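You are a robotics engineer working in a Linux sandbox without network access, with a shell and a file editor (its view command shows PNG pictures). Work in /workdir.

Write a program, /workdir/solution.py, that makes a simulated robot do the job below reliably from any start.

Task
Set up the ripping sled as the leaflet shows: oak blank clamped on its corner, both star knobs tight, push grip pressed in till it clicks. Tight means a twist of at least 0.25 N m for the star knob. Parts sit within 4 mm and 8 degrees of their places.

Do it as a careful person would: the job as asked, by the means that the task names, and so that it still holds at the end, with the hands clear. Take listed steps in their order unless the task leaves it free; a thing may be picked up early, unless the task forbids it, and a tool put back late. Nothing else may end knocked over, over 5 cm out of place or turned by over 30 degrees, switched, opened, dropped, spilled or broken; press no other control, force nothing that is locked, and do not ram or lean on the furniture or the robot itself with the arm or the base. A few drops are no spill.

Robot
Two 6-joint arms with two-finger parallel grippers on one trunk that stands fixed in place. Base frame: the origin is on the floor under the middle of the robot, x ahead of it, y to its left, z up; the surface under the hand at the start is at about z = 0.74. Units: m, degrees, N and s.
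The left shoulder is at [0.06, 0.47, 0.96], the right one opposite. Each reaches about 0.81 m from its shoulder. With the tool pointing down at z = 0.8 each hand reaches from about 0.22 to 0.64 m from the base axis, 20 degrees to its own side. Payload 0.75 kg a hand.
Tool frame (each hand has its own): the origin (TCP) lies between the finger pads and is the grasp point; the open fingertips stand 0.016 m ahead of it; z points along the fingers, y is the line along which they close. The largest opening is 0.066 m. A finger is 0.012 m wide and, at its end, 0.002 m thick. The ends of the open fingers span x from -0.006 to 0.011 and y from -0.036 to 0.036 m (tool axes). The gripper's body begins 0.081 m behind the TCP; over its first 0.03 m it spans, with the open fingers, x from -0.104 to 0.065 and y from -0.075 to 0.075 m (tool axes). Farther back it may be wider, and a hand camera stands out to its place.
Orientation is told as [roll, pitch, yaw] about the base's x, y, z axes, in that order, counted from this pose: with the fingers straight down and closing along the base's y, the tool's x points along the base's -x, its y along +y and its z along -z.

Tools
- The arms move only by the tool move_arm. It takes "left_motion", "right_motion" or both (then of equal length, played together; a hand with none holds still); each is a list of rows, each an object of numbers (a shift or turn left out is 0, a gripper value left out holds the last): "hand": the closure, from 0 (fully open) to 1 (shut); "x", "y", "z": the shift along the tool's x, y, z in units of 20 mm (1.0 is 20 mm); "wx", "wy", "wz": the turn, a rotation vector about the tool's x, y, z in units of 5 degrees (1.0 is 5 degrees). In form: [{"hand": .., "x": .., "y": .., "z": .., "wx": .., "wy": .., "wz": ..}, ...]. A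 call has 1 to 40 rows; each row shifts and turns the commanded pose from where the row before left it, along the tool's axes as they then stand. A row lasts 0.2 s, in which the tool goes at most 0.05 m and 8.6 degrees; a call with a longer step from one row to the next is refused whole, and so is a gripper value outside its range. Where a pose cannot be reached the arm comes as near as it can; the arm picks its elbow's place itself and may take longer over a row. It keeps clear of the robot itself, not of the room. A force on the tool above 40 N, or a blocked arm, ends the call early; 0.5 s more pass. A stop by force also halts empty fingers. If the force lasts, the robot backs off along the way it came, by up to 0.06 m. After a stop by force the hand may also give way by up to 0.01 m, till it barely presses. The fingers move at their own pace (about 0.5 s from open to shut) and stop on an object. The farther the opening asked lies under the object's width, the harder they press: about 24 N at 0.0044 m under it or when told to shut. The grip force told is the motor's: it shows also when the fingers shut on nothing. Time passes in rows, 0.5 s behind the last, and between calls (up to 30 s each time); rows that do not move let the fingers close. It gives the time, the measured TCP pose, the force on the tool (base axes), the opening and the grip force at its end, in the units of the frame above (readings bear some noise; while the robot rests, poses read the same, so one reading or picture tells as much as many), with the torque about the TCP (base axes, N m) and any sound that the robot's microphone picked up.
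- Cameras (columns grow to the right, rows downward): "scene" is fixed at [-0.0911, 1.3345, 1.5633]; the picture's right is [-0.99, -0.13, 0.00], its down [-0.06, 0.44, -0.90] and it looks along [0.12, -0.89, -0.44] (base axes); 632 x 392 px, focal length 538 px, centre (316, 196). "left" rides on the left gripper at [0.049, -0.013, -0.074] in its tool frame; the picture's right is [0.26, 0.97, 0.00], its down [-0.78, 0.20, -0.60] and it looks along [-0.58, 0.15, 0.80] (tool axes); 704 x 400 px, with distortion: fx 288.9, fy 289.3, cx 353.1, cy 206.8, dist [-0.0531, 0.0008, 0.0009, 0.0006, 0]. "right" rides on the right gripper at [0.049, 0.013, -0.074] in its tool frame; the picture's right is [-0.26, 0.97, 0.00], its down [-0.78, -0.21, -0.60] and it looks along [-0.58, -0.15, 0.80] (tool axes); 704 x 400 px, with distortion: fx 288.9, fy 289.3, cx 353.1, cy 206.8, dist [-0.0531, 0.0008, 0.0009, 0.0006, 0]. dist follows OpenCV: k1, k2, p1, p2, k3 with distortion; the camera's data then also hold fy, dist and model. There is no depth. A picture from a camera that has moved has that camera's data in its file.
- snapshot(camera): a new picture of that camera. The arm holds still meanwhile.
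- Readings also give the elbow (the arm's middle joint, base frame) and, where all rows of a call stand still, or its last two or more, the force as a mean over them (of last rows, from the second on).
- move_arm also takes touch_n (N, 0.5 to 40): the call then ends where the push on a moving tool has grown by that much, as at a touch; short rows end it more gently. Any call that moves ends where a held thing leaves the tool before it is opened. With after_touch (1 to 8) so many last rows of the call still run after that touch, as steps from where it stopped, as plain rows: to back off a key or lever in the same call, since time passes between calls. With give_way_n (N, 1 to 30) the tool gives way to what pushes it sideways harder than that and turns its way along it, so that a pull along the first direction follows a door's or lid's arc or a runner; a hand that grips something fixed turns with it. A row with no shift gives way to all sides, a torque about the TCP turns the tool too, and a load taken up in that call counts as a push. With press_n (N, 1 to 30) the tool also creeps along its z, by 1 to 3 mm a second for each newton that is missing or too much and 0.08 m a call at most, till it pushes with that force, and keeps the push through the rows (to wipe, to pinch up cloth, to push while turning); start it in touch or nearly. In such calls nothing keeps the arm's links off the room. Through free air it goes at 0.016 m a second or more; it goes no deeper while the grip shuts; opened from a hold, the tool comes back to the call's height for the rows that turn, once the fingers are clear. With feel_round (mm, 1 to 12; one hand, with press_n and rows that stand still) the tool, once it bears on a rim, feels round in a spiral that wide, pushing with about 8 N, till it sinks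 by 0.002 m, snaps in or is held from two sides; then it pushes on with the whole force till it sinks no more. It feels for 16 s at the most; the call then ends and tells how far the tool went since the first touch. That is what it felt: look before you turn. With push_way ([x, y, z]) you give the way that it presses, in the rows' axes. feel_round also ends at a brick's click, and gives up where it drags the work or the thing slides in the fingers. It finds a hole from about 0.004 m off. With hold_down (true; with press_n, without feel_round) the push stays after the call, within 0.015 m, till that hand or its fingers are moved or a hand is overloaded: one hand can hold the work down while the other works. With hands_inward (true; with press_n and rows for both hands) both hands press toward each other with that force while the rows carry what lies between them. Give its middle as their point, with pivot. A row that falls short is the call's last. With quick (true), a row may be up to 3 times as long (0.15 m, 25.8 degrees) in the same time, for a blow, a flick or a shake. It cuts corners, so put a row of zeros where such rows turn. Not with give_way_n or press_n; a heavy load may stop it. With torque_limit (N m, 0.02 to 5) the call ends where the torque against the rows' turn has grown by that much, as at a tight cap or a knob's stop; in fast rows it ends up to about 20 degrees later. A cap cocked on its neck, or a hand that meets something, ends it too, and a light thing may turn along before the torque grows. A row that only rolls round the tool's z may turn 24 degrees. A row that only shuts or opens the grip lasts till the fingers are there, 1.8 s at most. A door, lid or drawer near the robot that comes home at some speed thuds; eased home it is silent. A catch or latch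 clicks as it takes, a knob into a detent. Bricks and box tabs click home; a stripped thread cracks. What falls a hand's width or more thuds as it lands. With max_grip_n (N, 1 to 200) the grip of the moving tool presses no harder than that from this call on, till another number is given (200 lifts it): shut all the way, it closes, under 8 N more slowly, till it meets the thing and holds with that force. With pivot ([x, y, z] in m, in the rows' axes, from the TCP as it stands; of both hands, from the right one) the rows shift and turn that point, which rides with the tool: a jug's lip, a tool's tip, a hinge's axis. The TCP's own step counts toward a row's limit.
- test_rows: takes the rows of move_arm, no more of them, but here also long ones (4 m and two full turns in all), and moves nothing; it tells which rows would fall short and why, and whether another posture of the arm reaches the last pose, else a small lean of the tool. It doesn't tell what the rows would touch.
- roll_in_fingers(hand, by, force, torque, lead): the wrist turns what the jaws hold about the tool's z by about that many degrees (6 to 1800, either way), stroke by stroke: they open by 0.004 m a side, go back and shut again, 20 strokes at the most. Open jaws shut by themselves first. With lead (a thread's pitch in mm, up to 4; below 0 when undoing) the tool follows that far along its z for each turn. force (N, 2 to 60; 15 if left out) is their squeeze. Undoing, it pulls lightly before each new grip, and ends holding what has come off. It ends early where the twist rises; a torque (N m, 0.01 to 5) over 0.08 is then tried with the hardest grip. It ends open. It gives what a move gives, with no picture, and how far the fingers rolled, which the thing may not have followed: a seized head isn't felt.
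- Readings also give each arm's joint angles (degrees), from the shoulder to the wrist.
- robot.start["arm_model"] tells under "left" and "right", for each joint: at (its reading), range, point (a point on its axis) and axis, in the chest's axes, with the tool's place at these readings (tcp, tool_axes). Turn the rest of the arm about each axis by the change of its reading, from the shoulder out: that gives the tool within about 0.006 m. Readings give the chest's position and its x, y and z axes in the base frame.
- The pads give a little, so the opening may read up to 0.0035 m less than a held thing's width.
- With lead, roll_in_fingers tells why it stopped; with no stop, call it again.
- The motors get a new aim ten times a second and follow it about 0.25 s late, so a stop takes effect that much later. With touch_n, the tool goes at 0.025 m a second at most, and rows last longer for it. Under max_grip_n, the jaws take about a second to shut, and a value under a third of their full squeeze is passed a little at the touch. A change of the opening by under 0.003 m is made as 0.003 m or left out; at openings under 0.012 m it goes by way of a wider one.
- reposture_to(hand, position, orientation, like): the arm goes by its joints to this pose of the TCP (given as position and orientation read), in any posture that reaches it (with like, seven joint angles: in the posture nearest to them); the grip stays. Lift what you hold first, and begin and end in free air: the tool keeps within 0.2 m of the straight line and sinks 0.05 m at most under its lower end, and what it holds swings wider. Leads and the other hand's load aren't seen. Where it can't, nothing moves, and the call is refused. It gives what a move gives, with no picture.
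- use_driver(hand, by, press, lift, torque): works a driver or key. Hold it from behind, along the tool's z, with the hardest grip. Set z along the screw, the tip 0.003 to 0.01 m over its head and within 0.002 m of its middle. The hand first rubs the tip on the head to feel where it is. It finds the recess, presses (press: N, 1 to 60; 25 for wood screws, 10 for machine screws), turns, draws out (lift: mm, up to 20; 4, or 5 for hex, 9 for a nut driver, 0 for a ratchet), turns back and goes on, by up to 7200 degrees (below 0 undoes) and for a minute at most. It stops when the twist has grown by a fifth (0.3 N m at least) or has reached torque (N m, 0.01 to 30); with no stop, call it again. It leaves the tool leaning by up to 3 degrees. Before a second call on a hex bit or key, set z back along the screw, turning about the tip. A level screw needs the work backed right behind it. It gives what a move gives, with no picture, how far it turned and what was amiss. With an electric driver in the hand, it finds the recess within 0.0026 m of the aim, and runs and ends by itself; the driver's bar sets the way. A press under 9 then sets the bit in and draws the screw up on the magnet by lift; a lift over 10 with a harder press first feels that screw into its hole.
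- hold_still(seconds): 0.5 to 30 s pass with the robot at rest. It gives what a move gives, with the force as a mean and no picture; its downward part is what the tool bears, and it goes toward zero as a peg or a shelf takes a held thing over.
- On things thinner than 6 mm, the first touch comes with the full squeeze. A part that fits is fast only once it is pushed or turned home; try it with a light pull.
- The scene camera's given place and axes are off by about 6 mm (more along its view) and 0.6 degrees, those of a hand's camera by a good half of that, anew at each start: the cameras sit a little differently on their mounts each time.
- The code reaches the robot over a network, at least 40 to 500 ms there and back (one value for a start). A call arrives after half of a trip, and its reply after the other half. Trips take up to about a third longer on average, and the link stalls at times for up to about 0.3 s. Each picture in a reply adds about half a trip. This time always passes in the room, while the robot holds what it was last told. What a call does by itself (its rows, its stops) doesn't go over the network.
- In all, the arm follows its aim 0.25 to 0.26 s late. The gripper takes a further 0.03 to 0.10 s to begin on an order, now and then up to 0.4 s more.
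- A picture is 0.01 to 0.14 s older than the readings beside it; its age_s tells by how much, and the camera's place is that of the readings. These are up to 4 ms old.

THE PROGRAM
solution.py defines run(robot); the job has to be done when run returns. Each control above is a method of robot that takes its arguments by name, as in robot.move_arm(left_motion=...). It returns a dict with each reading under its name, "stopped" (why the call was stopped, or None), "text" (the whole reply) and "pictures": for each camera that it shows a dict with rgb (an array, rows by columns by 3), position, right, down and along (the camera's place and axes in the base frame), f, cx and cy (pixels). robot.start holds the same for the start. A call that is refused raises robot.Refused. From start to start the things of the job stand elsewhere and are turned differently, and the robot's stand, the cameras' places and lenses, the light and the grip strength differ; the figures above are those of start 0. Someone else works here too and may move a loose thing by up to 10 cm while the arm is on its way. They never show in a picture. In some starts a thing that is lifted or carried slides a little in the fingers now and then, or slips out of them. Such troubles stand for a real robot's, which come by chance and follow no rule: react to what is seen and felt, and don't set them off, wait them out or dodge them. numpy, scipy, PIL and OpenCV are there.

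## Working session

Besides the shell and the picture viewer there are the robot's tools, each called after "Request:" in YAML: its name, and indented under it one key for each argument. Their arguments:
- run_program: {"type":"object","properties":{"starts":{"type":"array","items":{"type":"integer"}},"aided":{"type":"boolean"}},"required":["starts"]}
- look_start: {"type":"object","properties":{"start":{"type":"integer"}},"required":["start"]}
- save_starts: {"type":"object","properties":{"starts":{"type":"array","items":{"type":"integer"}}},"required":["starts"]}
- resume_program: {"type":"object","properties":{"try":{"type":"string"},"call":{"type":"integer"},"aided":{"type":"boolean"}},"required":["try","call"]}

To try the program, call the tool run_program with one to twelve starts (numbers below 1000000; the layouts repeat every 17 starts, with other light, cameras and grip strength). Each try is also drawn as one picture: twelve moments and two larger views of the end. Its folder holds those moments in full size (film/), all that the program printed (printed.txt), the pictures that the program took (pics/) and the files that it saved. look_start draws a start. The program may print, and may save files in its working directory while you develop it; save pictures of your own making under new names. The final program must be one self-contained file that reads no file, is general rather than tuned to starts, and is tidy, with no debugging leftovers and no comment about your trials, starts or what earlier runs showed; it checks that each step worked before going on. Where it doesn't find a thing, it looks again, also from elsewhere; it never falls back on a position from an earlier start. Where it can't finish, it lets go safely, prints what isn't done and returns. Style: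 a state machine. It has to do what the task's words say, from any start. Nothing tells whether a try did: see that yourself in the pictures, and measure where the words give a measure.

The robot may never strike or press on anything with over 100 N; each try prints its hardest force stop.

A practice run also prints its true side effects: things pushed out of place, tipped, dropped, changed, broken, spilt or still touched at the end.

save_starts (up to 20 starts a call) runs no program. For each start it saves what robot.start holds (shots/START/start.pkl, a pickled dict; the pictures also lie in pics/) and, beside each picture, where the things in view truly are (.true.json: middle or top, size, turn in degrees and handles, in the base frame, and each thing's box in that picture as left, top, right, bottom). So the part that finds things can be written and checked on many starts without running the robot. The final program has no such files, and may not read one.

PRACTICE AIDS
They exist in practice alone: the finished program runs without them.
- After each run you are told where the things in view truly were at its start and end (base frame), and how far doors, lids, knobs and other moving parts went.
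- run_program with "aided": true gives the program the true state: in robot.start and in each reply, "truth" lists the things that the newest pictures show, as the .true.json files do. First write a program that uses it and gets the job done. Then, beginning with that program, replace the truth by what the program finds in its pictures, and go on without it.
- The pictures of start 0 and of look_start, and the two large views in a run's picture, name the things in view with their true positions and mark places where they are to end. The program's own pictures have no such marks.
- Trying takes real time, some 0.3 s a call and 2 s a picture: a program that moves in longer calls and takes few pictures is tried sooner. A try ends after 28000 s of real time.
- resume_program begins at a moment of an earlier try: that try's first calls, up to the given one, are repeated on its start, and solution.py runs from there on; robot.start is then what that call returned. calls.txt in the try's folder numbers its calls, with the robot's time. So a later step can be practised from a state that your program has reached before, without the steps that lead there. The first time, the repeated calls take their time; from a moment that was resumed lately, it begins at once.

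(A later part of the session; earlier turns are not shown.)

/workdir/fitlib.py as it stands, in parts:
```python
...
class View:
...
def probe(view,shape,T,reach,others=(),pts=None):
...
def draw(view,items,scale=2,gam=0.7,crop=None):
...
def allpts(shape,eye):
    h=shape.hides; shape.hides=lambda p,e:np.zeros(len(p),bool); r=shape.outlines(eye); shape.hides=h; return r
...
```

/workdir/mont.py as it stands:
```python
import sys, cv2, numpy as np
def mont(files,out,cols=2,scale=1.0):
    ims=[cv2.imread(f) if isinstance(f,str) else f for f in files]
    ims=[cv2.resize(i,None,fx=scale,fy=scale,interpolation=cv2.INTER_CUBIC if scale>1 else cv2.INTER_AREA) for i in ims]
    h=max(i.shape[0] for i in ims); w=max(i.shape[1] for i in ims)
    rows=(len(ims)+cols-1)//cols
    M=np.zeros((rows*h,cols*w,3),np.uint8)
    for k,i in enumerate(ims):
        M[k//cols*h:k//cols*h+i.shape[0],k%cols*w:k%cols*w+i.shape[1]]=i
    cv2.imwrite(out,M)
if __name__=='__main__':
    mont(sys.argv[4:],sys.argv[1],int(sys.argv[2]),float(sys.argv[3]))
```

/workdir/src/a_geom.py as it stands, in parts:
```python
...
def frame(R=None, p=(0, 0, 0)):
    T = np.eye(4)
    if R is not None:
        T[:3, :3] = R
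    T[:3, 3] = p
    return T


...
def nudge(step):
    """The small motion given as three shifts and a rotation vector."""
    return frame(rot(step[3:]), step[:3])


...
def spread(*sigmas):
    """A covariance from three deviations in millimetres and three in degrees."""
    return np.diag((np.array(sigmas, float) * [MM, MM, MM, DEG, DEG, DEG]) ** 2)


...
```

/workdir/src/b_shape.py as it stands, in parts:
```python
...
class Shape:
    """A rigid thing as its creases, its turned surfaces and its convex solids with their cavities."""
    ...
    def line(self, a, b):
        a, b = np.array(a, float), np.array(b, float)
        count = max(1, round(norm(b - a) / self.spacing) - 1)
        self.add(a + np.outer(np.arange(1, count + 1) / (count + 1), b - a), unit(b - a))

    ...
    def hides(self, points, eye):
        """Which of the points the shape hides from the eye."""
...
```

```bash
cd /workdir; ls -l --time-style=full-iso runs/*/log.pkl | tail -4; df -h . | tail -1
```

```text
-rw-r--r-- 1 agent agent 63667477 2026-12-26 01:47:03.333122858 +0000 runs/008_start0/log.pkl
-rw-r--r-- 1 agent agent 63667924 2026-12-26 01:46:56.357122564 +0000 runs/008_start10/log.pkl
-rw-r--r-- 1 agent agent 63668614 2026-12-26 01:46:59.577122699 +0000 runs/008_start3/log.pkl
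-rw-r--r-- 1 agent agent 66214271 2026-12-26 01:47:06.001122970 +0000 runs/008_start6/log.pkl
/dev/vda        252G  2.0G   80G   3% /
```

```bash
cd /workdir; cat >> fitlib.py <<'E'
def bundle2(build,g,free,views,group,Ts,cov,iters=8,sg0=2.,gsig=3.,T0s=None,pre=None,verbose=True,smin=0.6):
    "build(g,i); view i sees the shape at pre[i]@Ts[group[i]]"
    g=dict(g); Ts=list(Ts); T0s=T0s or list(Ts); N=len(free)+1; bias=0
    for it in range(iters):
        sg=max(smin,sg0*0.75**it); W0=np.linalg.inv(cov)
        A=np.eye(N)/gsig**2; b=np.zeros(N); rs=[]
        H=[W0.copy() for _ in Ts]; B=[np.zeros((6,N)) for _ in Ts]; c=[W0@gap(T,T0) for T,T0 in zip(Ts,T0s)]
        for i,v in enumerate(views):
            k=group[i]; T=Ts[k] if pre is None else pre[i]@Ts[k]; S=build(g,i)
            eye=inv(T)[:3,3]; P,Tn=allpts(S,eye); vis=~S.hides(P,eye)
            m=probe(v,S,T,max(3,round(2.5*sg)),(),pts=(P[vis],Tn[vis]))
            if m is None: continue
            off=m['off']; q=m['st']**2/(1+m['st']**2); w=q*np.exp(-0.5*(off/sg)**2); tot=w.sum(1); y=(w*off).sum(1)/(tot+1e-9); w=tot/(tot+.3)/sg**2/3
            Jg=np.zeros((len(y),N))
            for j,n in enumerate(free):
                P2=allpts(build({**g,n:g[n]+1e-4},i),eye)[0]
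                if len(P2)==len(P): Jg[:,j]=(m['J'][:,:3]*((P2-P)[vis][m['idx']]/1e-4)).sum(1)
            J=m['J']; H[k]+=J.T@(J*w[:,None]); B[k]+=J.T@(Jg*w[:,None]); c[k]+=J.T@(w*y)
            A+=Jg.T@(Jg*w[:,None]); b+=Jg.T@(w*y); rs.append(np.sqrt((w*y*y).sum()/w.sum()))
        Hi=[np.linalg.inv(h) for h in H]
        for k in range(len(Ts)): A-=B[k].T@Hi[k]@B[k]; b-=B[k].T@Hi[k]@c[k]
        x=np.linalg.solve(A,b)
        for j,n in enumerate(free): g[n]+=x[j]
        for k in range(len(Ts)): Ts[k]=Ts[k]@nudge(Hi[k]@(c[k]-B[k]@x))
    sd=np.sqrt(np.diag(np.linalg.inv(A)))
    if verbose: print({n:(round(float(g[n]),2),round(float(sd[k]),2)) for k,n in enumerate(free)},'rms',np.mean(rs))
    return g,Ts
def nominal_mount(h):
    s=1 if h=='right' else -1
    R=np.array([[-0.2563*s,0.9666,0],[-0.7758,-0.2055*s,-0.5966],[-0.5767,-0.153*s,0.8025]]).T
    u,_,v=np.linalg.svd(R); return frame(u@v,(0.0485,0.013*s,-0.075))
E
cat > fingerfit.py <<'E'
from fitlib import *
import base
from mont import mont
F0={}
for s,(a,b) in (('p',(-4.,7.)),('m',(-1.,10.))):
    F0.update({s+'x0':a,s+'x1':b,s+'zt':16.,s+'xf':a-9.,s+'xn':b+16.,s+'e':0.,s+'ax':(a+b)/2,s+'az':-4.5,s+'wf':-7.+a+4,s+'wn':b+7,s+'ox':b+10,s+'oy':20.,s+'t':1.5,s+'sf':0.})
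def fingers(g,w):
    S=Shape(1.2*MM)
    for s,sg in(('p',1),('m',-1)):
        G=lambda k:g[s+k]*MM
        y=sg*(w/2+G('e')); zt=G('zt'); y2=y+sg*G('sf')
        S.line((G('x0'),y,zt),(G('x1'),y,zt)); S.line((G('x0'),y,zt),(G('xf'),y2,-0.045))
        S.line((G('x1'),y+sg*G('t'),zt),(G('ox'),y+sg*G('oy'),-0.02))
        S.line((G('ax'),y,G('az')),(G('wf'),y2,-0.04)); S.line((G('ax'),y,G('az')),(G('wn'),y2,-0.04))
    return S
if __name__=='__main__':
    views=[];group=[];Ts=[];ws=[]
    for st in (0,3,6,10):
        log=pickle.load(open(f'runs/008_start{st}/log.pkl','rb'))
        for h in('left','right'):
            for d in [d for d in log if d['tag'][0]=='f' and d['h']==h][:2]:
                views.append(View(d['pic']));group.append(len(Ts));ws.append(d[h+'_width'])
            Ts.append(inv(nominal_mount(h)))
    T0=list(Ts);cov=spread(2.5,2.5,2.5,.3,.3,.3)
    bl=lambda g,i:fingers(g,ws[i])
    g,Ts=bundle2(bl,F0,[],views,group,Ts,cov,iters=8,sg0=14,T0s=T0,smin=5)
    g,Ts=bundle2(bl,g,[k for k in F0 if k[1:] not in('e','sf','t','ox')],views,group,Ts,cov,iters=16,sg0=8,T0s=T0,smin=1.5,gsig=1.5)
    g,Ts=bundle2(bl,g,[k for k in F0 if k[1:] not in('ox',)],views,group,Ts,cov,iters=14,sg0=2,T0s=T0,gsig=1.5)
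    for a,b in zip(Ts,T0): print(gap(b,a)/[MM,MM,MM,DEG,DEG,DEG])
    mont([draw(views[i],[(bl(g,i),Ts[group[i]])],1.3,0.5,(120,90,600,400)) for i in (0,1,2,3,4,6,8,10,12)],'v/a.png',3)
    pickle.dump((g,Ts),open('v/fing.pkl','wb'))
E
time python3 fingerfit.py
```

```text
{} rms 2.395322494480425
{'px0': (1.24, 0.32), 'px1': (10.77, 0.28), 'pzt': (13.96, 0.64), 'pxf': (-10.54, 0.36), 'pxn': (23.0, 1.5), 'pax': (7.04, 0.25), 'paz': (-7.5, 0.67), 'pwf': (-0.94, 0.38), 'pwn': (15.37, 0.22), 'poy': (17.98, 0.6), 'mx0': (0.71, 0.3), 'mx1': (10.68, 0.28), 'mzt': (14.13, 0.63), 'mxf': (-7.95, 0.33), 'mxn': (26.0, 1.5), 'max': (7.49, 0.24), 'maz': (-9.14, 0.65), 'mwf': (-1.03, 0.4), 'mwn': (15.31, 0.2), 'moy': (9.08, 0.53)} rms 0.8148001655580974
{'px0': (-0.55, 0.23), 'px1': (10.49, 0.31), 'pzt': (18.45, 0.57), 'pxf': (-12.52, 0.28), 'pxn': (23.0, 1.5), 'pe': (0.8, 0.68), 'pax': (5.17, 0.19), 'paz': (-3.27, 0.55), 'pwf': (-2.42, 0.29), 'pwn': (14.69, 0.13), 'poy': (18.15, 0.42), 'pt': (-2.17, 0.68), 'psf': (-0.61, 0.13), 'mx0': (0.67, 0.22), 'mx1': (11.09, 0.25), 'mzt': (15.52, 0.55), 'mxf': (-11.21, 0.31), 'mxn': (26.0, 1.5), 'me': (0.88, 0.68), 'max': (7.72, 0.19), 'maz': (-8.14, 0.55), 'mwf': (-3.76, 0.36), 'mwn': (14.78, 0.12), 'moy': (11.13, 0.37), 'mt': (0.7, 0.47), 'msf': (1.68, 0.14)} rms 0.44596831791016456
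[-4.01 -1.28  0.42 -0.28 -0.6  -0.09]
[-1.85  0.22  2.73  0.46  0.22 -0.05]
[-1.25  1.4  -2.47 -0.66 -0.11 -0.07]
[-4.67  0.16  0.04  0.07  0.11 -0.4 ]
[-2.63 -4.28 -2.07  0.03 -0.41 -0.03]
[ 3.19  0.44 -4.6   0.83  0.85 -0.92]
[-3.51  2.    2.74 -0.68 -0.57  0.18]
[ 1.35  1.41 -3.01  0.26  0.6  -0.47]
real	0m4.474s
user	0m4.521s
sys	0m0.135s
```

View /workdir/v/a.png

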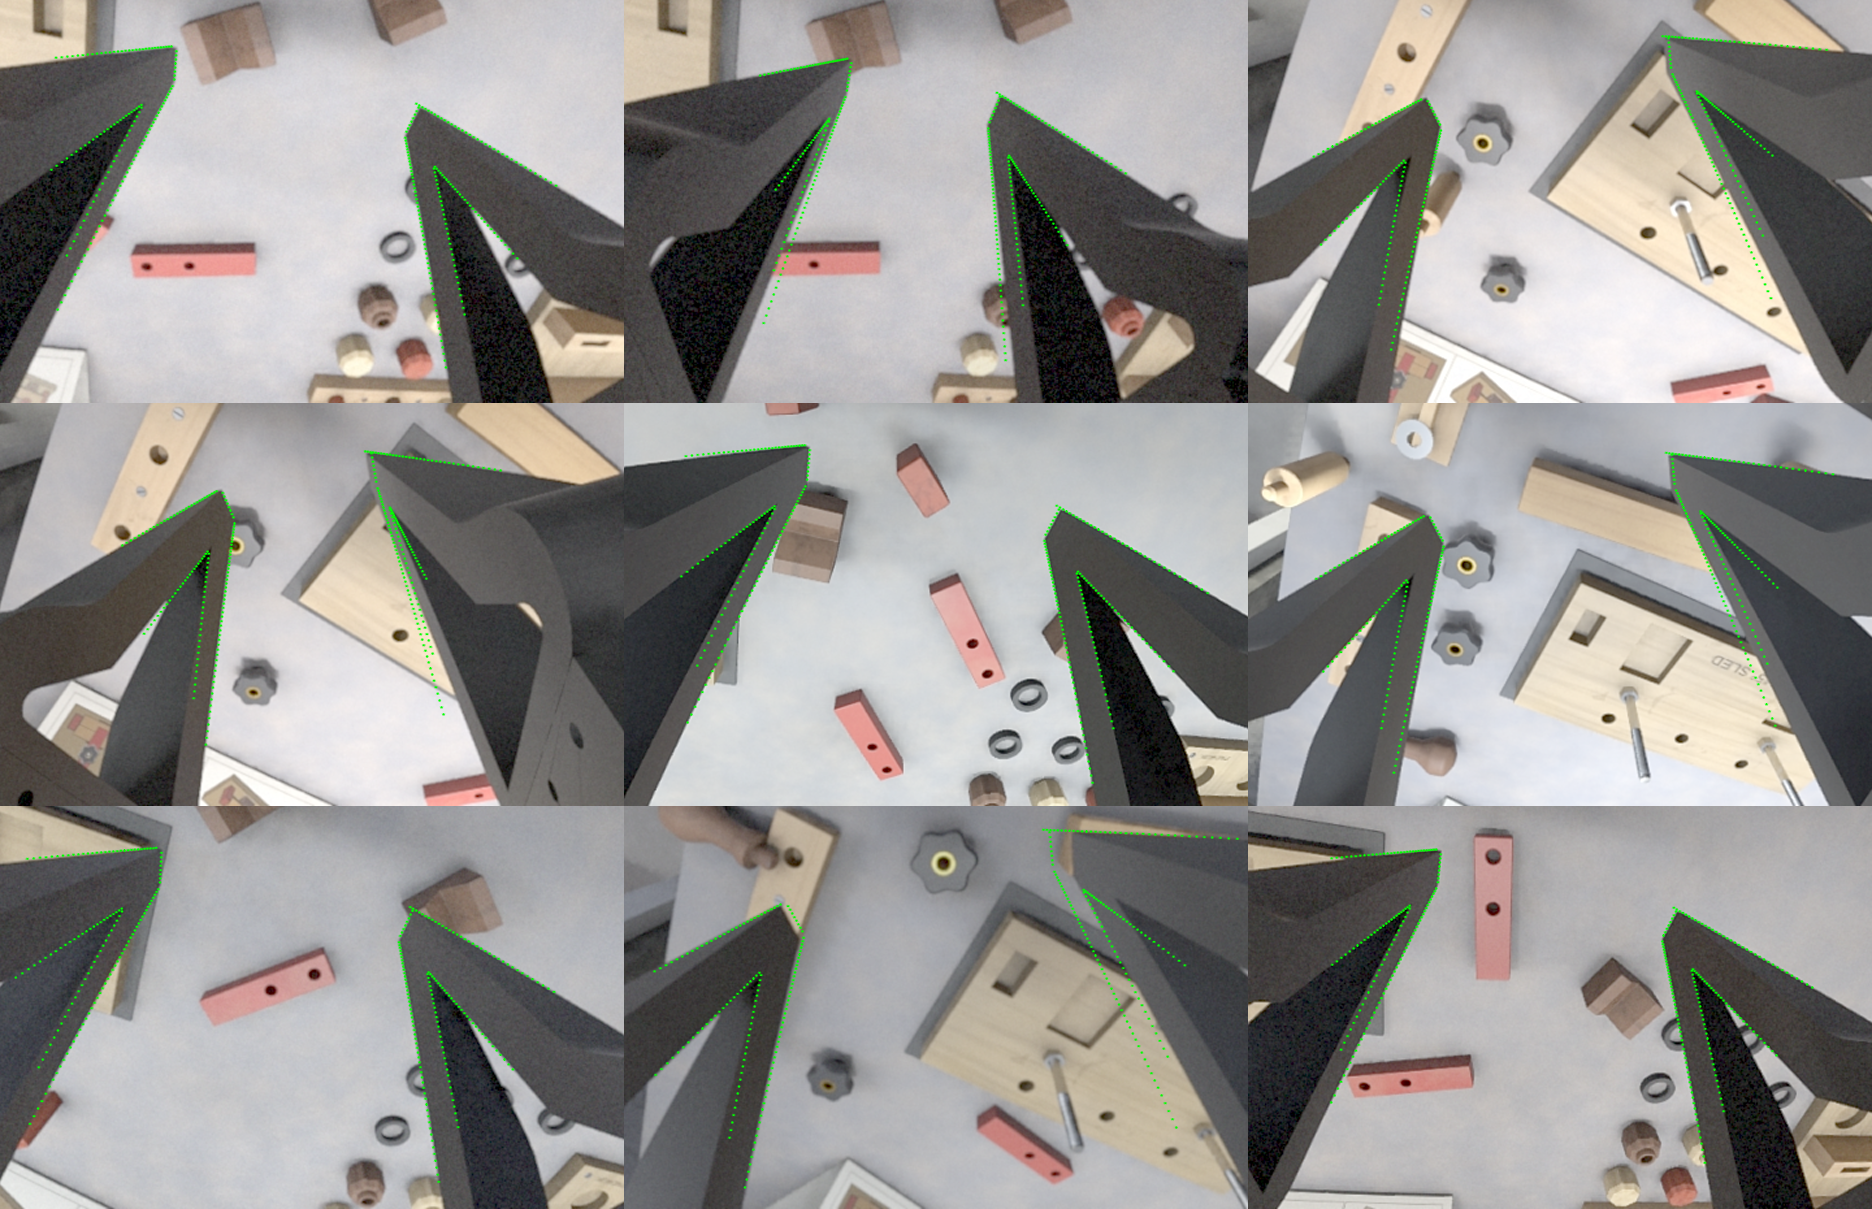

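```bash
cd /workdir && ls -la && ls src runs && cat base.py
```

```text
total 80
drwxr-xr-x  8 agent agent 4096 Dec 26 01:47 .
drwxr-xr-x 22 root  root  4096 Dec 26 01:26 ..
-rw-r--r--  1 agent agent 3545 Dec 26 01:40 base.py
-rw-r--r--  1 agent agent 1756 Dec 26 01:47 fingerfit.py
-rw-r--r--  1 agent agent 8372 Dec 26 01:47 fitlib.py
-rw-r--r--  1 agent agent  621 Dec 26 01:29 mont.py
drwxr-xr-x  2 agent agent 4096 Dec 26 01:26 pics
drwxr-xr-x 12 agent agent 4096 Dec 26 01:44 runs
drwxr-xr-x 19 agent agent 4096 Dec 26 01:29 shots
-rw-r--r--  1 agent agent 2166 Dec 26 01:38 sledfit.py
-rw-r--r--  1 agent agent 1292 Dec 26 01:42 sledm.py
-rw-r--r--  1 agent agent 7022 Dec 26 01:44 solution.py
drwxr-xr-x  2 agent agent 4096 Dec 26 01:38 src
drwxr-xr-x  3 agent agent 4096 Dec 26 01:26 start0
drwxr-xr-x  2 agent agent 4096 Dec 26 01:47 v
-rw-r--r--  1 agent agent 1145 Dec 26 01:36 vis.py
runs:
002_start1
003_start0
004_start0
005_start0
006_start0
007_start0
008_start0
008_start10
008_start3
008_start6

src:
a_geom.py
b_shape.py
import numpy as np, pickle, math
from scipy.spatial.transform import Rotation as Rot
R0=np.diag([-1.,1.,-1.])
def ori(o): return Rot.from_euler('xyz',o,degrees=True).as_matrix()@R0
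def pose(r,h): return np.array(r[h+'_position'],float), ori(r[h+'_orientation'])
def rows_to(p0,Ra,p1,Rb,step=0.04,ang=8.0,hand=None,n=None):
    rv=Rot.from_matrix(Ra.T@Rb).as_rotvec()
    if n is None: n=max(1,int(math.ceil(np.linalg.norm(p1-p0)/step)),int(math.ceil(np.degrees(np.linalg.norm(rv))/ang)))
    rows=[];R=Ra
    for i in range(n):
        d=R.T@(p1-p0)/n/0.02; w=np.degrees(rv)/n/5
        row=dict(x=float(d[0]),y=float(d[1]),z=float(d[2]),wx=float(w[0]),wy=float(w[1]),wz=float(w[2]))
        if hand is not None: row['hand']=hand
        rows.append(row); R=R@Rot.from_rotvec(rv/n).as_matrix()
    return rows
SG={'left':-1.,'right':1.}
SH={'left':np.array([0.06,0.47,0.96]),'right':np.array([0.06,-0.47,0.96])}
def Rz(a): c,s=math.cos(a),math.sin(a); return np.array([[c,-s,0],[s,c,0],[0,0,1.]])
def Ry(a): c,s=math.cos(a),math.sin(a); return np.array([[c,0,s],[0,1.,0],[-s,0,c]])
def Rx(a): c,s=math.cos(a),math.sin(a); return np.array([[1.,0,0],[0,c,-s],[0,s,c]])
def fk(h,q):
    s=SG[h]
    A=Rz(s*q[0])@Ry(q[1]); p=SH[h]+A@[0.05955,0,0.3]
    A=A@Ry(q[2]); p=p+A@[0,0,0.3]
    A=A@Rz(s*q[3])@Ry(q[4])@Rz(s*q[5])
    return p+A@[0,0,0.2],A
L1=math.hypot(0.05955,0.3);A1=math.atan2(0.05955,0.3)
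def ik(h,p,R):
    s=SG[h]; w=p-0.2*R[:,2]-SH[h]
    r=math.hypot(w[0],w[1]); d=math.hypot(r,w[2])
    c=(d*d-L1*L1-0.09)/(2*L1*0.3)
    if abs(c)>1: return None
    e=math.acos(c)
    q2=math.atan2(r,w[2])-math.atan2(0.3*math.sin(e),L1+0.3*math.cos(e))-A1
    q3=e+A1; y=math.atan2(w[1],w[0])
    M=(Rz(y)@Ry(q2+q3)).T@R
    return np.array([s*y,q2,q3,s*math.atan2(M[1,2],M[0,2]),math.acos(np.clip(M[2,2],-1,1)),s*math.atan2(M[2,1],-M[2,0])])
def jq(r,h): return np.radians(np.array(r[h+'_joint angles'])[[0,1,3,4,5,6]])
def tool(az,tilt,roll=0.):
    "tool leaning outward along azimuth az by tilt, rolled about its z"
    return Rz(math.radians(az))@Ry(-math.radians(tilt))@R0@Rz(math.radians(roll))
class Arm:
    def __init__(s,robot,h,log):
        s.robot,s.h,s.r,s.log=robot,h,robot.start,log
        s.cp,s.cR=pose(s.r,h)
    def go(s,p,R,n=None,hand=None,**kw):
        p=np.array(p,float)
        rows=rows_to(s.cp,s.cR,p,R,n=n,hand=hand)
        s.r=s.robot.move_arm(**{s.h+'_motion':rows},**kw)
        s.cp,s.cR=p,R
        return s.r
    def hold(s,n=3,hand=None): return s.go(s.cp,s.cR,n=n,hand=hand)
    def snap(s,tag=''):
        k=s.robot.snapshot(camera=s.h)
        d={a:b for a,b in s.r.items() if a not in('pictures','text')}
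        d.update(pic=k['pictures'][s.h],h=s.h,tag=tag,cp=s.cp,cR=s.cR,truth=k.get('truth'))
        s.log.append(d); return d
def qrows(h,cp,cR,qs,hand=None):
    rows=[]
    for q in qs:
        p,R=fk(h,q); rows+=rows_to(cp,cR,p,R,n=1,hand=hand); cp,cR=p,R
    return rows,cp,cR
def goq(s,q,n=None,tail=0,hand=None,**kw):
    q0=ik(s.h,s.cp,s.cR) if getattr(s,'cq',None) is None else s.cq
    if n is None:
        n=1
        while True:
            P=[fk(s.h,q0+(q-q0)*k/n) for k in range(n+1)]
            if all(np.linalg.norm(a[0]-b[0])<0.04 and Rot.from_matrix(a[1].T@b[1]).magnitude()<0.14 for a,b in zip(P,P[1:])): break
            n+=1
    qs=[q0+(q-q0)*k/n for k in range(1,n+1)]+[q]*tail
    for k in range(0,len(qs),40):
        rows,s.cp,s.cR=qrows(s.h,s.cp,s.cR,qs[k:k+40],hand)
        s.r=s.robot.move_arm(**{s.h+'_motion':rows},**kw)
    s.cq=q.copy(); return s.r
Arm.goq=goq
```

```bash
cd /workdir && cat src/a_geom.py src/b_shape.py && cat fitlib.py
```

```text
import math

import cv2
import numpy as np
from scipy.spatial.transform import Rotation

MM = 0.001
DEG = math.pi / 180
UP = np.array([0.0, 0.0, 1.0])


# ---------------------------------------------------------------- rigid motions

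def rot(vector):
    return cv2.Rodrigues(np.asarray(vector, float))[0]


def rot_x(a):
    c, s = math.cos(a), math.sin(a)
    return np.array([[1, 0, 0], [0, c, -s], [0, s, c]])


def rot_y(a):
    c, s = math.cos(a), math.sin(a)
    return np.array([[c, 0, s], [0, 1, 0], [-s, 0, c]])


def rot_z(a):
    c, s = math.cos(a), math.sin(a)
    return np.array([[c, -s, 0], [s, c, 0], [0, 0, 1]])


def rotvec(R):
    v = np.array([R[2, 1] - R[1, 2], R[0, 2] - R[2, 0], R[1, 0] - R[0, 1]]) / 2
    s, c = math.sqrt(v @ v), (R[0, 0] + R[1, 1] + R[2, 2] - 1) / 2
    if c < -0.9:
        return Rotation.from_matrix(R).as_rotvec()
    return v if s < 1e-9 else v * math.atan2(s, c) / s


def frame(R=None, p=(0, 0, 0)):
    T = np.eye(4)
    if R is not None:
        T[:3, :3] = R
    T[:3, 3] = p
    return T


def shift(x=0.0, y=0.0, z=0.0):
    return frame(None, (x, y, z))


def inv(T):
    return frame(T[:3, :3].T, -T[:3, :3].T @ T[:3, 3])


def apply(T, points):
    return np.asarray(points, float) @ T[:3, :3].T + T[:3, 3]


def nudge(step):
    """The small motion given as three shifts and a rotation vector."""
    return frame(rot(step[3:]), step[:3])


def gap(A, B):
    """The small motion, in A's axes, that takes A to B."""
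    D = inv(A) @ B
    return np.r_[D[:3, 3], rotvec(D[:3, :3])]


def skew(v):
    return np.array([[0, -v[2], v[1]], [v[2], 0, -v[0]], [-v[1], v[0], 0]])


def adjoint(T):
    """Maps a small motion from T's own axes into those that T is given in."""
    A = np.zeros((6, 6))
    A[:3, :3] = A[3:, 3:] = T[:3, :3]
    A[:3, 3:] = skew(T[:3, 3]) @ T[:3, :3]
    return A


def spread(*sigmas):
    """A covariance from three deviations in millimetres and three in degrees."""
    return np.diag((np.array(sigmas, float) * [MM, MM, MM, DEG, DEG, DEG]) ** 2)


def norm(v):
    return float(np.linalg.norm(v))


def unit(v):
    v = np.asarray(v, float)
    return v / np.maximum(np.linalg.norm(v, axis=-1, keepdims=True), 1e-12)


def wrap(a, period=2 * math.pi):
    return (a + period / 2) % period - period / 2


def heading(v):
    return math.atan2(v[1], v[0])
from a_geom import *


# ---------------------------------------------------------------- shapes

def prism_planes(outline, z0, z1):
    """Half-spaces n.p <= d of an upright prism over a convex, anticlockwise outline."""
    a = np.asarray(outline, float)
    along = unit(np.roll(a, -1, 0) - a)
    n = np.c_[along[:, 1], -along[:, 0]]
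    sides = np.c_[n, np.zeros(len(a)), (n * a).sum(1)]
    return np.vstack([sides, [0, 0, 1, z1], [0, 0, -1, -z0]])


def rectangle(size_x, size_y, x=0.0, y=0.0):
    return np.array([[-1, -1], [1, -1], [1, 1], [-1, 1]]) * [size_x / 2, size_y / 2] + [x, y]


def polygon(radius, x=0.0, y=0.0, sides=12, turn=0.0):
    a = np.arange(sides) * 2 * math.pi / sides + turn
    return np.c_[x + radius * np.cos(a), y + radius * np.sin(a)]


def entry_exit(planes, starts, end):
    """The span of each segment from starts to end that lies within a convex solid."""
    room = planes[:, 3] - starts @ planes[:, :3].T
    rate = room - (planes[:, 3] - planes[:, :3] @ end)
    rate[np.abs(rate) < 1e-12] = 1e-12
    t = room / rate
    return (np.maximum(np.where(rate < 0, t, -1).max(1), 0), np.minimum(np.where(rate > 0, t, 2).min(1), 1))


class Shape:
    """A rigid thing as its creases, its turned surfaces and its convex solids with their cavities."""

    def __init__(self, spacing=1.5 * MM):
        self.spacing = spacing
        self.points = np.zeros((0, 3))
        self.tangents = np.zeros((0, 3))
        self.turned = np.zeros((0, 6))
        self.solids = []

    def add(self, points, tangents):
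        self.points = np.vstack([self.points, points])
        self.tangents = np.vstack([self.tangents, np.broadcast_to(tangents, points.shape)])

    def line(self, a, b):
        a, b = np.array(a, float), np.array(b, float)
        count = max(1, round(norm(b - a) / self.spacing) - 1)
        self.add(a + np.outer(np.arange(1, count + 1) / (count + 1), b - a), unit(b - a))

    def loop(self, outline, z):
        for a, b in zip(outline, np.roll(outline, -1, 0)):
            self.line([*a, z], [*b, z])

    def circle(self, radius, z, x=0.0, y=0.0):
        count = max(20, round(2 * math.pi * radius / self.spacing))
        ring = polygon(1, sides=count)
        self.add(np.c_[ring * radius + [x, y], np.full(count, z)], np.c_[-ring[:, 1], ring[:, 0], np.zeros(count)])

    def cage(self, outline, z0, z1):
        self.loop(outline, z0)
        self.loop(outline, z1)
        for corner in outline:
            self.line([*corner, z0], [*corner, z1])

    def solid(self, planes, cavities=()):
        self.solids.append((planes, list(cavities)))

    def lathe(self, profile, x=0.0, y=0.0):
        """A turned surface; the profile lists (radius, height) going upward."""
        profile = np.asarray(profile, float)
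        for a, b in zip(profile, profile[1:]):
            count = max(1, round(norm(b - a) / self.spacing))
            at = a + np.outer((np.arange(count) + 0.5) / count, b - a)
            along = unit(b - a)
            self.turned = np.vstack([self.turned, np.c_[at, np.tile([along[1], -along[0], x, y], (count, 1))]])

    def rod(self, radius, z0, z1, x=0.0, y=0.0, cavities=()):
        self.circle(radius, z0, x, y)
        self.circle(radius, z1, x, y)
        self.lathe([(radius, z0), (radius, z1)], x, y)
        self.solid(prism_planes(polygon(radius, x, y), z0, z1), cavities)

    def hides(self, points, eye):
        """Which of the points the shape hides from the eye."""
        hidden = np.zeros(len(points), bool)
        least = 0.7 * MM / np.linalg.norm(points - eye, axis=1)
        for planes, cavities in self.solids:
            t0, t1 = entry_exit(planes, points, eye)
            hit = np.flatnonzero((t1 - t0 > least) & ~hidden)
            for cavity in cavities:
                if len(hit):
                    c0, c1 = entry_exit(cavity, points[hit], eye)
                    open_span = np.maximum(np.minimum(c1, t1[hit]) - np.maximum(c0, t0[hit]), 0)
                    hit = hit[t1[hit] - t0[hit] - open_span > least[hit]]
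            hidden[hit] = True
        return hidden

    def outlines(self, eye):
        """The points and tangents of all creases and contours that face the eye."""
        r, z, nr, nz, x, y = self.turned.T
        reach = np.hypot(eye[0] - x, eye[1] - y)
        cosine = (nr * r - nz * (eye[2] - z)) / (nr * reach + 1e-12)
        ok = np.abs(cosine) < 0.98
        r, z, nr, nz, x, y = np.tile(self.turned[ok], (2, 1)).T
        half = np.arccos(cosine[ok])
        angle = np.arctan2(eye[1] - y, eye[0] - x) + np.r_[half, -half]
        c, s = np.cos(angle), np.sin(angle)
        contour = np.c_[x + r * c, y + r * s, z]
        points = np.vstack([self.points, contour])
        tangents = np.vstack([self.tangents, unit(np.cross(np.c_[nr * c, nr * s, nz], contour - eye))])
        seen = ~self.hides(points, eye)
        return points[seen], tangents[seen]
import sys; sys.path.insert(0,'/workdir/src')
from b_shape import *
import pickle
np.set_printoptions(precision=2,suppress=True,linewidth=200)
class View:
    def __init__(s,pic):
        s.f=np.array([pic['f'],pic['fy']]); s.c=np.array([pic['cx'],pic['cy']]); s.k=np.array(pic['dist'],float)
        s.rgb=pic['rgb']; s.img=cv2.GaussianBlur(s.rgb.astype(np.float32),(0,0),0.6)
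        s.free=np.ones(s.rgb.shape[:2],np.uint8)
        R=np.array([pic['right'],pic['down'],pic['along']]).T; u,_,v=np.linalg.svd(R); s.given=frame(u@v,pic['position'])
    def pixels(s,P):
        z=np.maximum(P[...,2],1e-4); x=P[...,0]/z; y=P[...,1]/z
        r2=np.minimum(x*x+y*y,4.); k1,k2,p1,p2,k3=s.k
        g=1+r2*(k1+r2*(k2+r2*k3))
        return np.stack([x*g+2*p1*x*y+p2*(r2+2*x*x),y*g+p1*(r2+2*y*y)+2*p2*x*y],-1)*s.f+s.c
    def rays(s,uv):
        K=np.array([[s.f[0],0,s.c[0]],[0,s.f[1],s.c[1]],[0,0,1]])
        a=cv2.undistortPointsIter(np.asarray(uv,float).reshape(-1,1,2),K,s.k,None,None,(3,30,1e-9))[:,0]
        return np.c_[a,np.ones(len(a))]
    def open_at(s,uv):
        i=np.rint(uv).astype(int); h,w=s.free.shape
        ok=(i[...,0]>1)&(i[...,0]<w-2)&(i[...,1]>1)&(i[...,1]<h-2)
        return ok&(s.free[np.clip(i[...,1],0,h-1),np.clip(i[...,0],0,w-1)]>0)
def probe(view,shape,T,reach,others=(),pts=None):
    eye=inv(T)[:3,3]
    P,Tn=shape.outlines(eye) if pts is None else pts
    idx=np.arange(len(P))
    C=apply(T,P); uv=view.pixels(C); ok=view.open_at(uv)&(C[:,2]>0.02)
    for sh,To in others:
        Ti=inv(To); ok[ok]&=~sh.hides(apply(Ti,C[ok]),Ti[:3,3])
    P,Tn,C,uv,idx=P[ok],Tn[ok],C[ok],uv[ok],idx[ok]
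    if len(P)==0: return None
    t=unit(view.pixels(C+1e-4*Tn@T[:3,:3].T)-uv); n=np.c_[t[:,1],-t[:,0]]
    G=np.stack([((view.pixels(C+1e-5*T[:3,k])-uv)*n).sum(1)/1e-5 for k in range(3)],1)
    J=np.c_[G,np.cross(P,G)]
    step=0.5 if reach<5 else 1.
    s=np.arange(-reach-1.,reach+1.01,step)
    at=uv[:,None]+s[None,:,None]*n[:,None]
    prof=sum(cv2.remap(view.img,(at+o*t[:,None]).astype(np.float32),None,cv2.INTER_CUBIC,borderMode=cv2.BORDER_REPLICATE) for o in(-1,0,1))/3
    m=int(round(0.5/step+0.01))
    d=(prof[:,2*m:]-prof[:,:-2*m])/(2*m*step)
    g=np.linalg.norm(d,axis=2)/math.sqrt(3)
    g*=view.open_at(at[:,m:-m]); s=s[m:-m]
    a,b,c=g[:,:-2],g[:,1:-1],g[:,2:]
    peak=(b>a)&(b>=c)&(a>0)&(c>0)
    off=s[1:-1]+step*0.5*(a-c)/np.minimum(a-2*b+c,-1e-6)*peak
    level=prof[:,m+1:-m-1].mean(2)
    st=np.where(peak,b/(0.03*level+2.),0)
    return dict(P=P,uv=uv,n=n,J=J,off=off,st=st,idx=idx,sign=np.sign(d[:,1:-1].sum(2)))
def fit(view,shape,T0,cov,sigmas=(6,3,1.5,0.8),others=(),T=None):
    T=T0 if T is None else T; W0=np.linalg.inv(cov)
    for sg in sigmas:
        m=probe(view,shape,T,max(3,round(2.5*sg)),others)
        if m is None: return T0,None,0,None
        J,off=m['J'],m['off']; q=m['st']**2/(1+m['st']**2)
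        x=np.zeros(6); x0=gap(T,T0)
        for it in range(5):
            e=off-(J@x)[:,None]
            w=q*np.exp(-0.5*(e/sg)**2); tot=w.sum(1); y=(w*off).sum(1)/(tot+1e-9); w=tot/(tot+0.3)
            H=J.T@(J*w[:,None])/(sg*sg*3); 
            x=np.linalg.solve(H+W0,J.T@(w*y)/(sg*sg*3)+W0@x0)
        T=T@nudge(x)
    m['w']=w;m['res']=y-J@x
    return T,H,float((q*np.exp(-0.5*e**2)).max(1).mean()),m
def draw(view,items,scale=2,gam=0.7,crop=None):
    im=(255*(view.rgb[...,::-1]/255.)**gam).astype(np.uint8)
    im=cv2.resize(im,None,fx=scale,fy=scale,interpolation=cv2.INTER_CUBIC)
    for k,(sh,T) in enumerate(items):
        P,_=sh.outlines(inv(T)[:3,3]); C=apply(T,P); uv=view.pixels(C); ok=view.open_at(uv)&(C[:,2]>0.02)
        for j,(s2,T2) in enumerate(items):
            if j!=k: Ti=inv(T2); ok[ok]&=~s2.hides(apply(Ti,C[ok]),Ti[:3,3])
        for u in uv[ok]: cv2.circle(im,tuple(np.rint(((u+.5)*scale-.5)*16).astype(int).tolist()),10,[(0,255,0),(255,255,0),(0,255,255),(255,0,255)][k%4],-1,cv2.LINE_AA,4)
    if crop is not None:
        x0,y0,x1,y1=crop; im=im[max(0,int(y0*scale)):int(y1*scale),max(0,int(x0*scale)):int(x1*scale)]
    return im
def allpts(shape,eye):
    h=shape.hides; shape.hides=lambda p,e:np.zeros(len(p),bool); r=shape.outlines(eye); shape.hides=h; return r
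def bundle(build,g,free,views,Ts,covs=None,lens=False,iters=8,sg0=2.,others=None,verbose=True,T0s=None,gsig=3.):
    g=dict(g); Ts=list(Ts); T0s=T0s or list(Ts)
    ng=len(free); nl=11 if lens else 1; N=ng+nl; bias=0.
    for it in range(iters):
        sg=max(0.6,sg0*0.7**it)
        S=build(g); Sp=[build({**g,k:g[k]+1e-4}) for k in free]
        A=np.eye(N)/gsig**2; b=np.zeros(N); keep=[]; rs=[]
        for i,(v,T) in enumerate(zip(views,Ts)):
            eye=inv(T)[:3,3]; P,Tn=allpts(S,eye); vis=~S.hides(P,eye)
            m=probe(v,S,T,max(3,round(2.5*sg)),others[i] if others else (),pts=(P[vis],Tn[vis]))
            if m is None: keep.append(None); continue
            off=m['off']-bias*m['sign']; q=m['st']**2/(1+m['st']**2); w=q*np.exp(-0.5*(off/sg)**2); tot=w.sum(1); y=(w*off).sum(1)/(tot+1e-9); sgn=(w*m['sign']).sum(1)/(tot+1e-9); w=tot/(tot+.3)/sg**2/3
            Jg=np.zeros((len(y),N))
            for k,s2 in enumerate(Sp):
                P2=allpts(s2,eye)[0]
                if len(P2)==len(P): Jg[:,k]=(m['J'][:,:3]*((P2-P)[vis][m['idx']]/1e-4)).sum(1)
            Jg[:,ng]=sgn
            if lens:
                o=ng+1+5*v.side; xy=(m['uv']-v.c)/v.f; n=m['n']; r2=(xy**2).sum(1)
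                Jg[:,o:o+5]=np.c_[n[:,0]*xy[:,0],n[:,1]*xy[:,1],n,(n*xy*v.f).sum(1)*r2*0.01]
            W0=np.linalg.inv(covs[i] if covs else spread(30,30,30,10,10,10))
            J=m['J']; H=J.T@(J*w[:,None])+W0; B=J.T@(Jg*w[:,None]); c=J.T@(w*y)+W0@gap(T,T0s[i]); Hi=np.linalg.inv(H)
            A+=Jg.T@(Jg*w[:,None])-B.T@Hi@B; b+=Jg.T@(w*y)-B.T@Hi@c; keep.append((Hi,B,c)); rs.append(np.sqrt((w*y*y).sum()/w.sum()))
        x=np.linalg.solve(A,b)*(1.3 if it<iters-1 else 1)
        for k,n in enumerate(free): g[n]+=x[k]
        bias+=x[ng]
        if lens:
            for v in views:
                o=ng+1+5*v.side; v.f=v.f+x[o:o+2]; v.c=v.c+x[o+2:o+4]; v.k=v.k+[0.01*x[o+4],0,0,0,0]
        for i,k in enumerate(keep):
            if k: Ts[i]=Ts[i]@nudge(k[0]@(k[2]-k[1]@x))
    sd=np.sqrt(np.diag(np.linalg.inv(A)))
    if verbose: print({n:(round(float(g[n]),2),round(float(sd[k]),2)) for k,n in enumerate(free)},'bias',round(bias,3),'rms',np.mean(rs))
    return g,Ts
def bundle2(build,g,free,views,group,Ts,cov,iters=8,sg0=2.,gsig=3.,T0s=None,pre=None,verbose=True,smin=0.6):
    "build(g,i); view i sees the shape at pre[i]@Ts[group[i]]"
    g=dict(g); Ts=list(Ts); T0s=T0s or list(Ts); N=len(free)+1; bias=0
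    for it in range(iters):
        sg=max(smin,sg0*0.75**it); W0=np.linalg.inv(cov)
        A=np.eye(N)/gsig**2; b=np.zeros(N); rs=[]
        H=[W0.copy() for _ in Ts]; B=[np.zeros((6,N)) for _ in Ts]; c=[W0@gap(T,T0) for T,T0 in zip(Ts,T0s)]
        for i,v in enumerate(views):
            k=group[i]; T=Ts[k] if pre is None else pre[i]@Ts[k]; S=build(g,i)
            eye=inv(T)[:3,3]; P,Tn=allpts(S,eye); vis=~S.hides(P,eye)
            m=probe(v,S,T,max(3,round(2.5*sg)),(),pts=(P[vis],Tn[vis]))
            if m is None: continue
            off=m['off']; q=m['st']**2/(1+m['st']**2); w=q*np.exp(-0.5*(off/sg)**2); tot=w.sum(1); y=(w*off).sum(1)/(tot+1e-9); w=tot/(tot+.3)/sg**2/3
            Jg=np.zeros((len(y),N))
            for j,n in enumerate(free):
                P2=allpts(build({**g,n:g[n]+1e-4},i),eye)[0]
                if len(P2)==len(P): Jg[:,j]=(m['J'][:,:3]*((P2-P)[vis][m['idx']]/1e-4)).sum(1)
            J=m['J']; H[k]+=J.T@(J*w[:,None]); B[k]+=J.T@(Jg*w[:,None]); c[k]+=J.T@(w*y)
            A+=Jg.T@(Jg*w[:,None]); b+=Jg.T@(w*y); rs.append(np.sqrt((w*y*y).sum()/w.sum()))
        Hi=[np.linalg.inv(h) for h in H]
        for k in range(len(Ts)): A-=B[k].T@Hi[k]@B[k]; b-=B[k].T@Hi[k]@c[k]
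        x=np.linalg.solve(A,b)
        for j,n in enumerate(free): g[n]+=x[j]
        for k in range(len(Ts)): Ts[k]=Ts[k]@nudge(Hi[k]@(c[k]-B[k]@x))
    sd=np.sqrt(np.diag(np.linalg.inv(A)))
    if verbose: print({n:(round(float(g[n]),2),round(float(sd[k]),2)) for k,n in enumerate(free)},'rms',np.mean(rs))
    return g,Ts
def nominal_mount(h):
    s=1 if h=='right' else -1
    R=np.array([[-0.2563*s,0.9666,0],[-0.7758,-0.2055*s,-0.5966],[-0.5767,-0.153*s,0.8025]]).T
    u,_,v=np.linalg.svd(R); return frame(u@v,(0.0485,0.013*s,-0.075))
```

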